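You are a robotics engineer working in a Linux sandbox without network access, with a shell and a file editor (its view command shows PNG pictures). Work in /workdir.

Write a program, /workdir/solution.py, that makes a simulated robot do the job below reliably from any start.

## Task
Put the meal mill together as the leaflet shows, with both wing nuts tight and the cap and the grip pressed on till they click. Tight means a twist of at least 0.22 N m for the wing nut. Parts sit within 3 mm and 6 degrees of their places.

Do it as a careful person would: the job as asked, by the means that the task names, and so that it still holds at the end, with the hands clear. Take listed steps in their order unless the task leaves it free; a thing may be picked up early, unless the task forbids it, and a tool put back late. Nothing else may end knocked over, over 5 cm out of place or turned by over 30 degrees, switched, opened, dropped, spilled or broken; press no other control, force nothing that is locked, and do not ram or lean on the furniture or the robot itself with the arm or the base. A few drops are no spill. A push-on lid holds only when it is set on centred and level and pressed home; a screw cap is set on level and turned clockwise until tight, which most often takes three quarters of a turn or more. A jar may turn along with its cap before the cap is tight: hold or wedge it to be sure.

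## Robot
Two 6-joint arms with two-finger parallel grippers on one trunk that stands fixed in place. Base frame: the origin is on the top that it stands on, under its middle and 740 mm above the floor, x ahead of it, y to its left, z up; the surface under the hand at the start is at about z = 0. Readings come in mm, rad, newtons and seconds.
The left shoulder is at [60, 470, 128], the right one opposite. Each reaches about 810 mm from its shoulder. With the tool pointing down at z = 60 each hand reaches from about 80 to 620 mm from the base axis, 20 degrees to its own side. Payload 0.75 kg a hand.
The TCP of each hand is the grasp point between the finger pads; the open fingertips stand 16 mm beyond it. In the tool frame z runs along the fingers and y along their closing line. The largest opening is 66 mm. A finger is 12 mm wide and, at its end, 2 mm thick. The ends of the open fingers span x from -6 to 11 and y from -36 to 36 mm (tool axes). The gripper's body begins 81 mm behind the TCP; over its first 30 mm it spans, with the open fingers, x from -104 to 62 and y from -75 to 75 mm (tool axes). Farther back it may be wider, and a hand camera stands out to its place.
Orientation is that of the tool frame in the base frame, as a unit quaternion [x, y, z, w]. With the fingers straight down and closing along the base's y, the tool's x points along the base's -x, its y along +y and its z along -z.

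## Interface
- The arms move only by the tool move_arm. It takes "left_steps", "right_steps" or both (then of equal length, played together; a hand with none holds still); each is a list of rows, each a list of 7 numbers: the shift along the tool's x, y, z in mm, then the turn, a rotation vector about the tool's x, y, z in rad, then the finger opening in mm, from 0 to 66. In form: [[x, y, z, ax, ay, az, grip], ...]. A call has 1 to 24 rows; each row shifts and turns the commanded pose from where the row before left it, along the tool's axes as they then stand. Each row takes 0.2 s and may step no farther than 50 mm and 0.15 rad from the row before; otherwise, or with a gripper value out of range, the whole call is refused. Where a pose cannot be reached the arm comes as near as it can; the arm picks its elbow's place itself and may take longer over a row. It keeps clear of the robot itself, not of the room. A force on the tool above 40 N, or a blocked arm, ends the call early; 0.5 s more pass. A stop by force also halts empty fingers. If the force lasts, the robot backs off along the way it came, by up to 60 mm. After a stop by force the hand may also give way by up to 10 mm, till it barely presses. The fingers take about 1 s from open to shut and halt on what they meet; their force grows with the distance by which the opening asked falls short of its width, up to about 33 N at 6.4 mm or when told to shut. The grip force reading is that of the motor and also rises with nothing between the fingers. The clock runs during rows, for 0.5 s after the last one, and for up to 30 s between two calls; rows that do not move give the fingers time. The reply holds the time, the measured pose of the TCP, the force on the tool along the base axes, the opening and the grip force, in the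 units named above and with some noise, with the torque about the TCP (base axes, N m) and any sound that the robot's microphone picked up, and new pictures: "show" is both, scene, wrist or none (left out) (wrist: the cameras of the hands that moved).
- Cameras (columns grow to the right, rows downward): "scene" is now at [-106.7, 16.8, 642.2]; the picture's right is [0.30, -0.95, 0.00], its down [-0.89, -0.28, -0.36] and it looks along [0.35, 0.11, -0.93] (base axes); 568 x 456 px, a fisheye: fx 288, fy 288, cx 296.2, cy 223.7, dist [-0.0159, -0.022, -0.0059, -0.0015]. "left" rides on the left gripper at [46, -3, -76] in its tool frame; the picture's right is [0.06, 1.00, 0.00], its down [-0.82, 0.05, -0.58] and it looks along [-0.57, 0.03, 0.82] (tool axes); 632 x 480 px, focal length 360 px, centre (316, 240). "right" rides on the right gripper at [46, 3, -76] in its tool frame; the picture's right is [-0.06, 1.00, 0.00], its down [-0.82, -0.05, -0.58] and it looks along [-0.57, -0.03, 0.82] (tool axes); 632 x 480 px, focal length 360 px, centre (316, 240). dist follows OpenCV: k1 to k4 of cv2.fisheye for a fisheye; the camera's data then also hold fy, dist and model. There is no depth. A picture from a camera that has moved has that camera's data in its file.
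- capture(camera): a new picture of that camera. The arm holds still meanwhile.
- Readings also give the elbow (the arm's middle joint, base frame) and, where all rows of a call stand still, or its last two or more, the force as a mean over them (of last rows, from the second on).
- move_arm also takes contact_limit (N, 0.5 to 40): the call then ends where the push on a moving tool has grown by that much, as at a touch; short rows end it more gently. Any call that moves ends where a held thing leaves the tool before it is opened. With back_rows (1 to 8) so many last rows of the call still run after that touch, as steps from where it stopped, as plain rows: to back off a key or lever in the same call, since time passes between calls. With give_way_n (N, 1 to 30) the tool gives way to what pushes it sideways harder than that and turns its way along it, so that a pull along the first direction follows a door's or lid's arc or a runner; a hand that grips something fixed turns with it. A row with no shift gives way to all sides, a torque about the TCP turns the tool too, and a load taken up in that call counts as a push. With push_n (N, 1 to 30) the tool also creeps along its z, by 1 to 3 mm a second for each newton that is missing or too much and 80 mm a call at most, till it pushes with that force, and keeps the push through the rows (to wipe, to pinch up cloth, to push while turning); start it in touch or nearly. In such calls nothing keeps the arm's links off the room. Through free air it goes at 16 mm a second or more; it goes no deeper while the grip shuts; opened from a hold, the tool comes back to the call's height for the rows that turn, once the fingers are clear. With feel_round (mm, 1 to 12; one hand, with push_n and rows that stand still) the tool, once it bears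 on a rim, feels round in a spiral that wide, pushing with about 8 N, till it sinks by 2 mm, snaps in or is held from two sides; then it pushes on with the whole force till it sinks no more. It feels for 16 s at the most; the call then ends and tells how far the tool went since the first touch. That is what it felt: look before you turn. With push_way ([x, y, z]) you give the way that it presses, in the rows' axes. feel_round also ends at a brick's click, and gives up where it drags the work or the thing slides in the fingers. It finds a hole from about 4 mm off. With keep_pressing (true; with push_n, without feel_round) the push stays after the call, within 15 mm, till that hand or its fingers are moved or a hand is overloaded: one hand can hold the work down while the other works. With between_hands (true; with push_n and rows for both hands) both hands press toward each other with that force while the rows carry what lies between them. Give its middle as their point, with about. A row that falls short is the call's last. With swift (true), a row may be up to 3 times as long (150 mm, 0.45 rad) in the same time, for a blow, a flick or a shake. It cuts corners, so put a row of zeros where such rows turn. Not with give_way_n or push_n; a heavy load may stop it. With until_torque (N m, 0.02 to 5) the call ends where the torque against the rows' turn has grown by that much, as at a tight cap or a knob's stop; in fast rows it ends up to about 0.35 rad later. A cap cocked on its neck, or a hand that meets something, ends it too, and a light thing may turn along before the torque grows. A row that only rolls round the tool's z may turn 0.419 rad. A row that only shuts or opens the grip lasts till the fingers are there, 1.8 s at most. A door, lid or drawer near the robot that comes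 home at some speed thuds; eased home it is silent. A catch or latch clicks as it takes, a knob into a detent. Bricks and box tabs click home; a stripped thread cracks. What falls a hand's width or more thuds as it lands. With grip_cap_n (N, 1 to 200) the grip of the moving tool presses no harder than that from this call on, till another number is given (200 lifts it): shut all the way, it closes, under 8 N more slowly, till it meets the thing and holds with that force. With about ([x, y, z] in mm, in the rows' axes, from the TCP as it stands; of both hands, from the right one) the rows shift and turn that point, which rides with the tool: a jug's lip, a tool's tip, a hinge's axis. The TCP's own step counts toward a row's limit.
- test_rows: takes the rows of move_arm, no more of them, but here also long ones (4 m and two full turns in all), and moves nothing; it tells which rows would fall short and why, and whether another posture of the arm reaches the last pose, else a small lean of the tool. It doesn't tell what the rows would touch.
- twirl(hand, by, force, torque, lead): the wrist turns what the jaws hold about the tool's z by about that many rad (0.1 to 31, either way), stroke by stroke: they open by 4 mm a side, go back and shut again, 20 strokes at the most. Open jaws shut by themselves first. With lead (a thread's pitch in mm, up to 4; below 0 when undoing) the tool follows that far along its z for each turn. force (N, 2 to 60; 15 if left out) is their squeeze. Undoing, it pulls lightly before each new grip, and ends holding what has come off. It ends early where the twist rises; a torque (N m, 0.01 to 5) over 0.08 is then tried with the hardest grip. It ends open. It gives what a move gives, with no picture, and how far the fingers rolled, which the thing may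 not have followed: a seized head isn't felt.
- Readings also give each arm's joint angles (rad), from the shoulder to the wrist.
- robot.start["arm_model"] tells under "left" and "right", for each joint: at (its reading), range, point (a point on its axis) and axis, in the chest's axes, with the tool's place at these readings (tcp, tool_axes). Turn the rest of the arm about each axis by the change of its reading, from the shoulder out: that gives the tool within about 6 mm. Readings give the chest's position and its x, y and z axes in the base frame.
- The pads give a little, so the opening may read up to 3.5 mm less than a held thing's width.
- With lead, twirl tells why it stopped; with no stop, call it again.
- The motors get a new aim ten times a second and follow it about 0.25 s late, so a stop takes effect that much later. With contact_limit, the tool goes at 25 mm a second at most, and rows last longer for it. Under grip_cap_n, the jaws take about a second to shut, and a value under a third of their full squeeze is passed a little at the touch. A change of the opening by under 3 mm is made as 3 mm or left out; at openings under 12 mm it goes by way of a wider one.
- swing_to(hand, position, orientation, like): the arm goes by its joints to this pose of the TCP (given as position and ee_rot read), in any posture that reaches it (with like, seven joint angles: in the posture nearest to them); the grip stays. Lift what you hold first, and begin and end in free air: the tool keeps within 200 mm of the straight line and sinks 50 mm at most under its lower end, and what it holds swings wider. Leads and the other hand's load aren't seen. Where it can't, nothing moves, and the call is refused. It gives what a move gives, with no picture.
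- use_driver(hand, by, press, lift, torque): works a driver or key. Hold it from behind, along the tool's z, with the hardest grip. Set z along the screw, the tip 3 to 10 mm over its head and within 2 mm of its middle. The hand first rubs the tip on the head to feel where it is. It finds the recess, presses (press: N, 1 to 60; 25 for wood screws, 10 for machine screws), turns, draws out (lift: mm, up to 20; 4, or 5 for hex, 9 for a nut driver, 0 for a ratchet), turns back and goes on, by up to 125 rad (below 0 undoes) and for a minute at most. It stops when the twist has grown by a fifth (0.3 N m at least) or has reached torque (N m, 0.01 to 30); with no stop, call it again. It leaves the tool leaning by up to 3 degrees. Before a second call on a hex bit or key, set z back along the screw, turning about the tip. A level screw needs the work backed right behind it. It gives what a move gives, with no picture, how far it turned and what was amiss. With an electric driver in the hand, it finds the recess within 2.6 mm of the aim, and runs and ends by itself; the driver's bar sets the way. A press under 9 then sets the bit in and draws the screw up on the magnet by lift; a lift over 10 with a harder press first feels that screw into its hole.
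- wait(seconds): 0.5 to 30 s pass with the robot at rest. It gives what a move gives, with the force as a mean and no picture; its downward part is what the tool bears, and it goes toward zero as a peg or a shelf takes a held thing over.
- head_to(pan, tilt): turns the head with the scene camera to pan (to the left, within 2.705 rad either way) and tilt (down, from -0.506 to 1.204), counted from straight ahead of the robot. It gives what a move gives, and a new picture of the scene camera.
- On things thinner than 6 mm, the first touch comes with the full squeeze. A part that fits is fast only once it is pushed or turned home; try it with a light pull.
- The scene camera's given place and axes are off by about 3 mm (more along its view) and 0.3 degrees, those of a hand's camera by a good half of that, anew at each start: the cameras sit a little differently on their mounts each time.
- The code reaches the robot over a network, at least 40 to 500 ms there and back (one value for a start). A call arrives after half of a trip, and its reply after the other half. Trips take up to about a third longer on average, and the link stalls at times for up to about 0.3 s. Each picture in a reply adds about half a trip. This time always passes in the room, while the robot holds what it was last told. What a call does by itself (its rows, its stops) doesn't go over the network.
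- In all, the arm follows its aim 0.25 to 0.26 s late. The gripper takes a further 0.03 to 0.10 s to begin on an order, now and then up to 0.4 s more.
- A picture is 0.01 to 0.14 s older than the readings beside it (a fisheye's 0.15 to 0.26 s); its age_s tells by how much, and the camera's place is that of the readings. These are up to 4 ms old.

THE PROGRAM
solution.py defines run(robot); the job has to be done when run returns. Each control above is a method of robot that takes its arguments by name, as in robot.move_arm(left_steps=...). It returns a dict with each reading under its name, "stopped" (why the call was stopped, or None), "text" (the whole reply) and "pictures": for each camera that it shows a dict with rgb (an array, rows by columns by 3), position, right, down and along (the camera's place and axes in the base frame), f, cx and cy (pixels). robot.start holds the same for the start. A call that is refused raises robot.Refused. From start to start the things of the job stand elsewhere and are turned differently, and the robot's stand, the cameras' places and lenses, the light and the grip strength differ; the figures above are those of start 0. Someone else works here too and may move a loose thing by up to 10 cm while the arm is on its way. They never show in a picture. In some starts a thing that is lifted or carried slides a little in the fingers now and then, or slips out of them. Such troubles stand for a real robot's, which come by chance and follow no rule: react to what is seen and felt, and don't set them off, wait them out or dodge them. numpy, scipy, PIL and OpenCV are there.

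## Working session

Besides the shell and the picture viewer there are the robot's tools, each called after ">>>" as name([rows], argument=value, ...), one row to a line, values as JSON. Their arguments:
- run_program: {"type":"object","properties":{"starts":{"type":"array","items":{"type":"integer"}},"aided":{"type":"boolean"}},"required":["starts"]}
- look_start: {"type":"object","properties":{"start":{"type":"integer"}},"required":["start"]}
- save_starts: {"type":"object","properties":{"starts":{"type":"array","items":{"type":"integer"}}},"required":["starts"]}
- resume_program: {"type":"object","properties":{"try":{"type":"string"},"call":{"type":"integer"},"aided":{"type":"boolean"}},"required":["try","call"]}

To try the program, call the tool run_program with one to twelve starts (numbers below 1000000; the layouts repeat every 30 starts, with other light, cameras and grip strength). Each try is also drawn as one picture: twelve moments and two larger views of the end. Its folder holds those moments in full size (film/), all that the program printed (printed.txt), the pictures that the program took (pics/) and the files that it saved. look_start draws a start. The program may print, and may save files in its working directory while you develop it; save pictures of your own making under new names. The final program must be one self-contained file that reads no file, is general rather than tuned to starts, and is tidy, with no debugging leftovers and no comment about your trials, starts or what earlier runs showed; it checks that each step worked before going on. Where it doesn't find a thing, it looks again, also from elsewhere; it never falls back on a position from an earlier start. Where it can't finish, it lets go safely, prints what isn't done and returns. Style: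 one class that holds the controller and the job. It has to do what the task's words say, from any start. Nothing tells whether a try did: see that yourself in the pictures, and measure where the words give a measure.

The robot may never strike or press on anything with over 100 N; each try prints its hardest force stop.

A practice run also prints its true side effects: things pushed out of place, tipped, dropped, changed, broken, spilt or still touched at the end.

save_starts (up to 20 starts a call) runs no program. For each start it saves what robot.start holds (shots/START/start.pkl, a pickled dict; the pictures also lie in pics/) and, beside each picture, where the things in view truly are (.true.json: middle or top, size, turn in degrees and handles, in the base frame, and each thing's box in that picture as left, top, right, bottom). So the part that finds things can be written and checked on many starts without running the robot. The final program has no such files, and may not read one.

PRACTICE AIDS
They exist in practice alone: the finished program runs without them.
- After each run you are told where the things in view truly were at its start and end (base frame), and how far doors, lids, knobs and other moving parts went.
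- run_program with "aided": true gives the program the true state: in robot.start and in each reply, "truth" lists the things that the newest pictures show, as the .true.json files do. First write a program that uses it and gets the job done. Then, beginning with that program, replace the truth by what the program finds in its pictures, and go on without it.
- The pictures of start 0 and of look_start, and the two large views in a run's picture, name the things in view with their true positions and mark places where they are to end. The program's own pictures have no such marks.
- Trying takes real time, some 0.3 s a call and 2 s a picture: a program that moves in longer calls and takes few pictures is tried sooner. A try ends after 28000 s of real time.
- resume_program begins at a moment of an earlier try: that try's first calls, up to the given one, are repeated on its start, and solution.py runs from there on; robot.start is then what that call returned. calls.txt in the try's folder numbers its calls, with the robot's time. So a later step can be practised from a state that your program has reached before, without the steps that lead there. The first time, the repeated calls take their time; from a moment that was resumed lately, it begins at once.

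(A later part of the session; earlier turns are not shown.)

```bash
cd /workdir; grep -n -i "start [0-9]\|trial\|earlier run\|debug\|TODO\|XXX\|seed" solution.py | head -20; echo ---; grep -n "print(" solution.py | head -40; echo ---; sed -n 1,60p solution.py
```

```text
823:    view, kind, trials = views[0], thing.kind, []
830:        trials.append((score, shift(*moved) @ pose))
832:    for _, pose in sorted(trials, key=lambda trial: -trial[0]):
1491:        kind, trials, lean = KINDS[name], [], 0.002
1498:            trials.append(Record(name=name, kind=kind, seated=False, sure=False, margin=0.0))
1499:            trials[-1].views = locate(views, trials[-1], starts, reach, (5, 5, 0.3, lean, lean, 0.2),
1501:        return trials
1637:        trials = [trial for name, way in product(margins, (1, -1))
1638:                  for trial in self.fitted(views[::way], name, middle, reach, SLACK)]
1639:        best = max(trials, key=lambda trial: trial.score - margins[trial.name])
1640:        best.margin = max(0.0, best.score - max((t.score for t in trials if t.name != best.name), default=0.0))
2234:            best = max(best, (thing.fit, thing.fit, thing.pose), key=lambda trial: trial[0])
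---
909:def footprint(kind, pose):
922:    best = np.max([cv2.filter2D(vote, -1, footprint(kind, pose), borderType=cv2.BORDER_CONSTANT)
2279:                print(slip)
2536:                print('a spacer has come off its post')
2581:            print(slip)
2649:            print('The meal mill is put together.')
2652:            print(f'Stopped: {trouble}. Not done: {left}.')
---
"""Puts the meal mill together with two arms, by sight and by touch.

Lengths are in mm and angles in rad. A pose is a 4x4 frame in the robot's base frame.
The parts are known as meshes, which are fitted to the edges in the pictures. The arms
are calibrated on the mill's body, so all planning is done in true poses.
"""
from collections import Counter
from contextlib import suppress
from itertools import islice, product
from types import SimpleNamespace as Record

import cv2
import numpy as np
from numpy import pi, radians
from numpy.linalg import inv, norm
from scipy.ndimage import percentile_filter
from scipy.optimize import least_squares
from scipy.sparse.csgraph import dijkstra
from scipy.spatial import ConvexHull, cKDTree
from scipy.spatial.transform import Rotation

# ---------------------------------------------------------------------------- frames


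def spin(axis, angle):
    """The frame, or stack of frames, turned about axis 0, 1 or 2."""
    angle = np.asarray(angle, float)
    out = np.tile(np.eye(4), angle.shape + (1, 1))
    a, b = (axis + 1) % 3, (axis + 2) % 3
    out[..., a, a] = out[..., b, b] = np.cos(angle)
    out[..., b, a], out[..., a, b] = np.sin(angle), -np.sin(angle)
    return out


def rx(angle):
    return spin(0, angle)


def ry(angle):
    return spin(1, angle)


def rz(angle):
    return spin(2, angle)


def shift(x=0.0, y=0.0, z=0.0):
    """The frame, or stack of frames, shifted by x, y and z."""
    offset = np.stack(np.broadcast_arrays(x, y, z), -1)
    out = np.tile(np.eye(4), offset.shape[:-1] + (1, 1))
    out[..., :3, 3] = offset
    return out


def nudge(step):
    """The frame for a shift and a rotation vector."""
    out = shift(*step[:3])
    out[:3, :3] = Rotation.from_rotvec(step[3:]).as_matrix()
    return out
```

```bash
cd /workdir; ls -d */ | head -30; d=$(ls -d */057* 2>/dev/null | head -20); echo "$d"; for f in $(find . -path "*057*" -name printed.txt | sort); do echo "== $f"; cat $f | head -12; done
```

```text
__pycache__/
build/
ex/
pics/
runs/
shots/
src/
start0/
tools/
view/
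runs/057_start234
runs/057_start235
runs/057_start236
runs/057_start237
runs/057_start238
runs/057_start239
runs/057_start240
runs/057_start241
runs/057_start242
runs/057_start243
== ./runs/057_start234/printed.txt
The meal mill is put together.
== ./runs/057_start235/printed.txt
The meal mill is put together.
== ./runs/057_start236/printed.txt
the wing nut has slipped out of the right hand
Stopped: the wing nut is lost. Not done: wing nut, setting ring, crank, grip, cap.
== ./runs/057_start237/printed.txt
The meal mill is put together.
== ./runs/057_start238/printed.txt
the cone burr has slipped out of the right hand
The meal mill is put together.
== ./runs/057_start239/printed.txt
The meal mill is put together.
== ./runs/057_start240/printed.txt
the crank has slipped out of the right hand
The meal mill is put together.
== ./runs/057_start241/printed.txt
The meal mill is put together.
== ./runs/057_start242/printed.txt
the pan has slipped out of the right hand
the cone burr has slipped out of the right hand
the wing nut has slipped out of the left hand
The meal mill is put together.
== ./runs/057_start243/printed.txt
The meal mill is put together.
```

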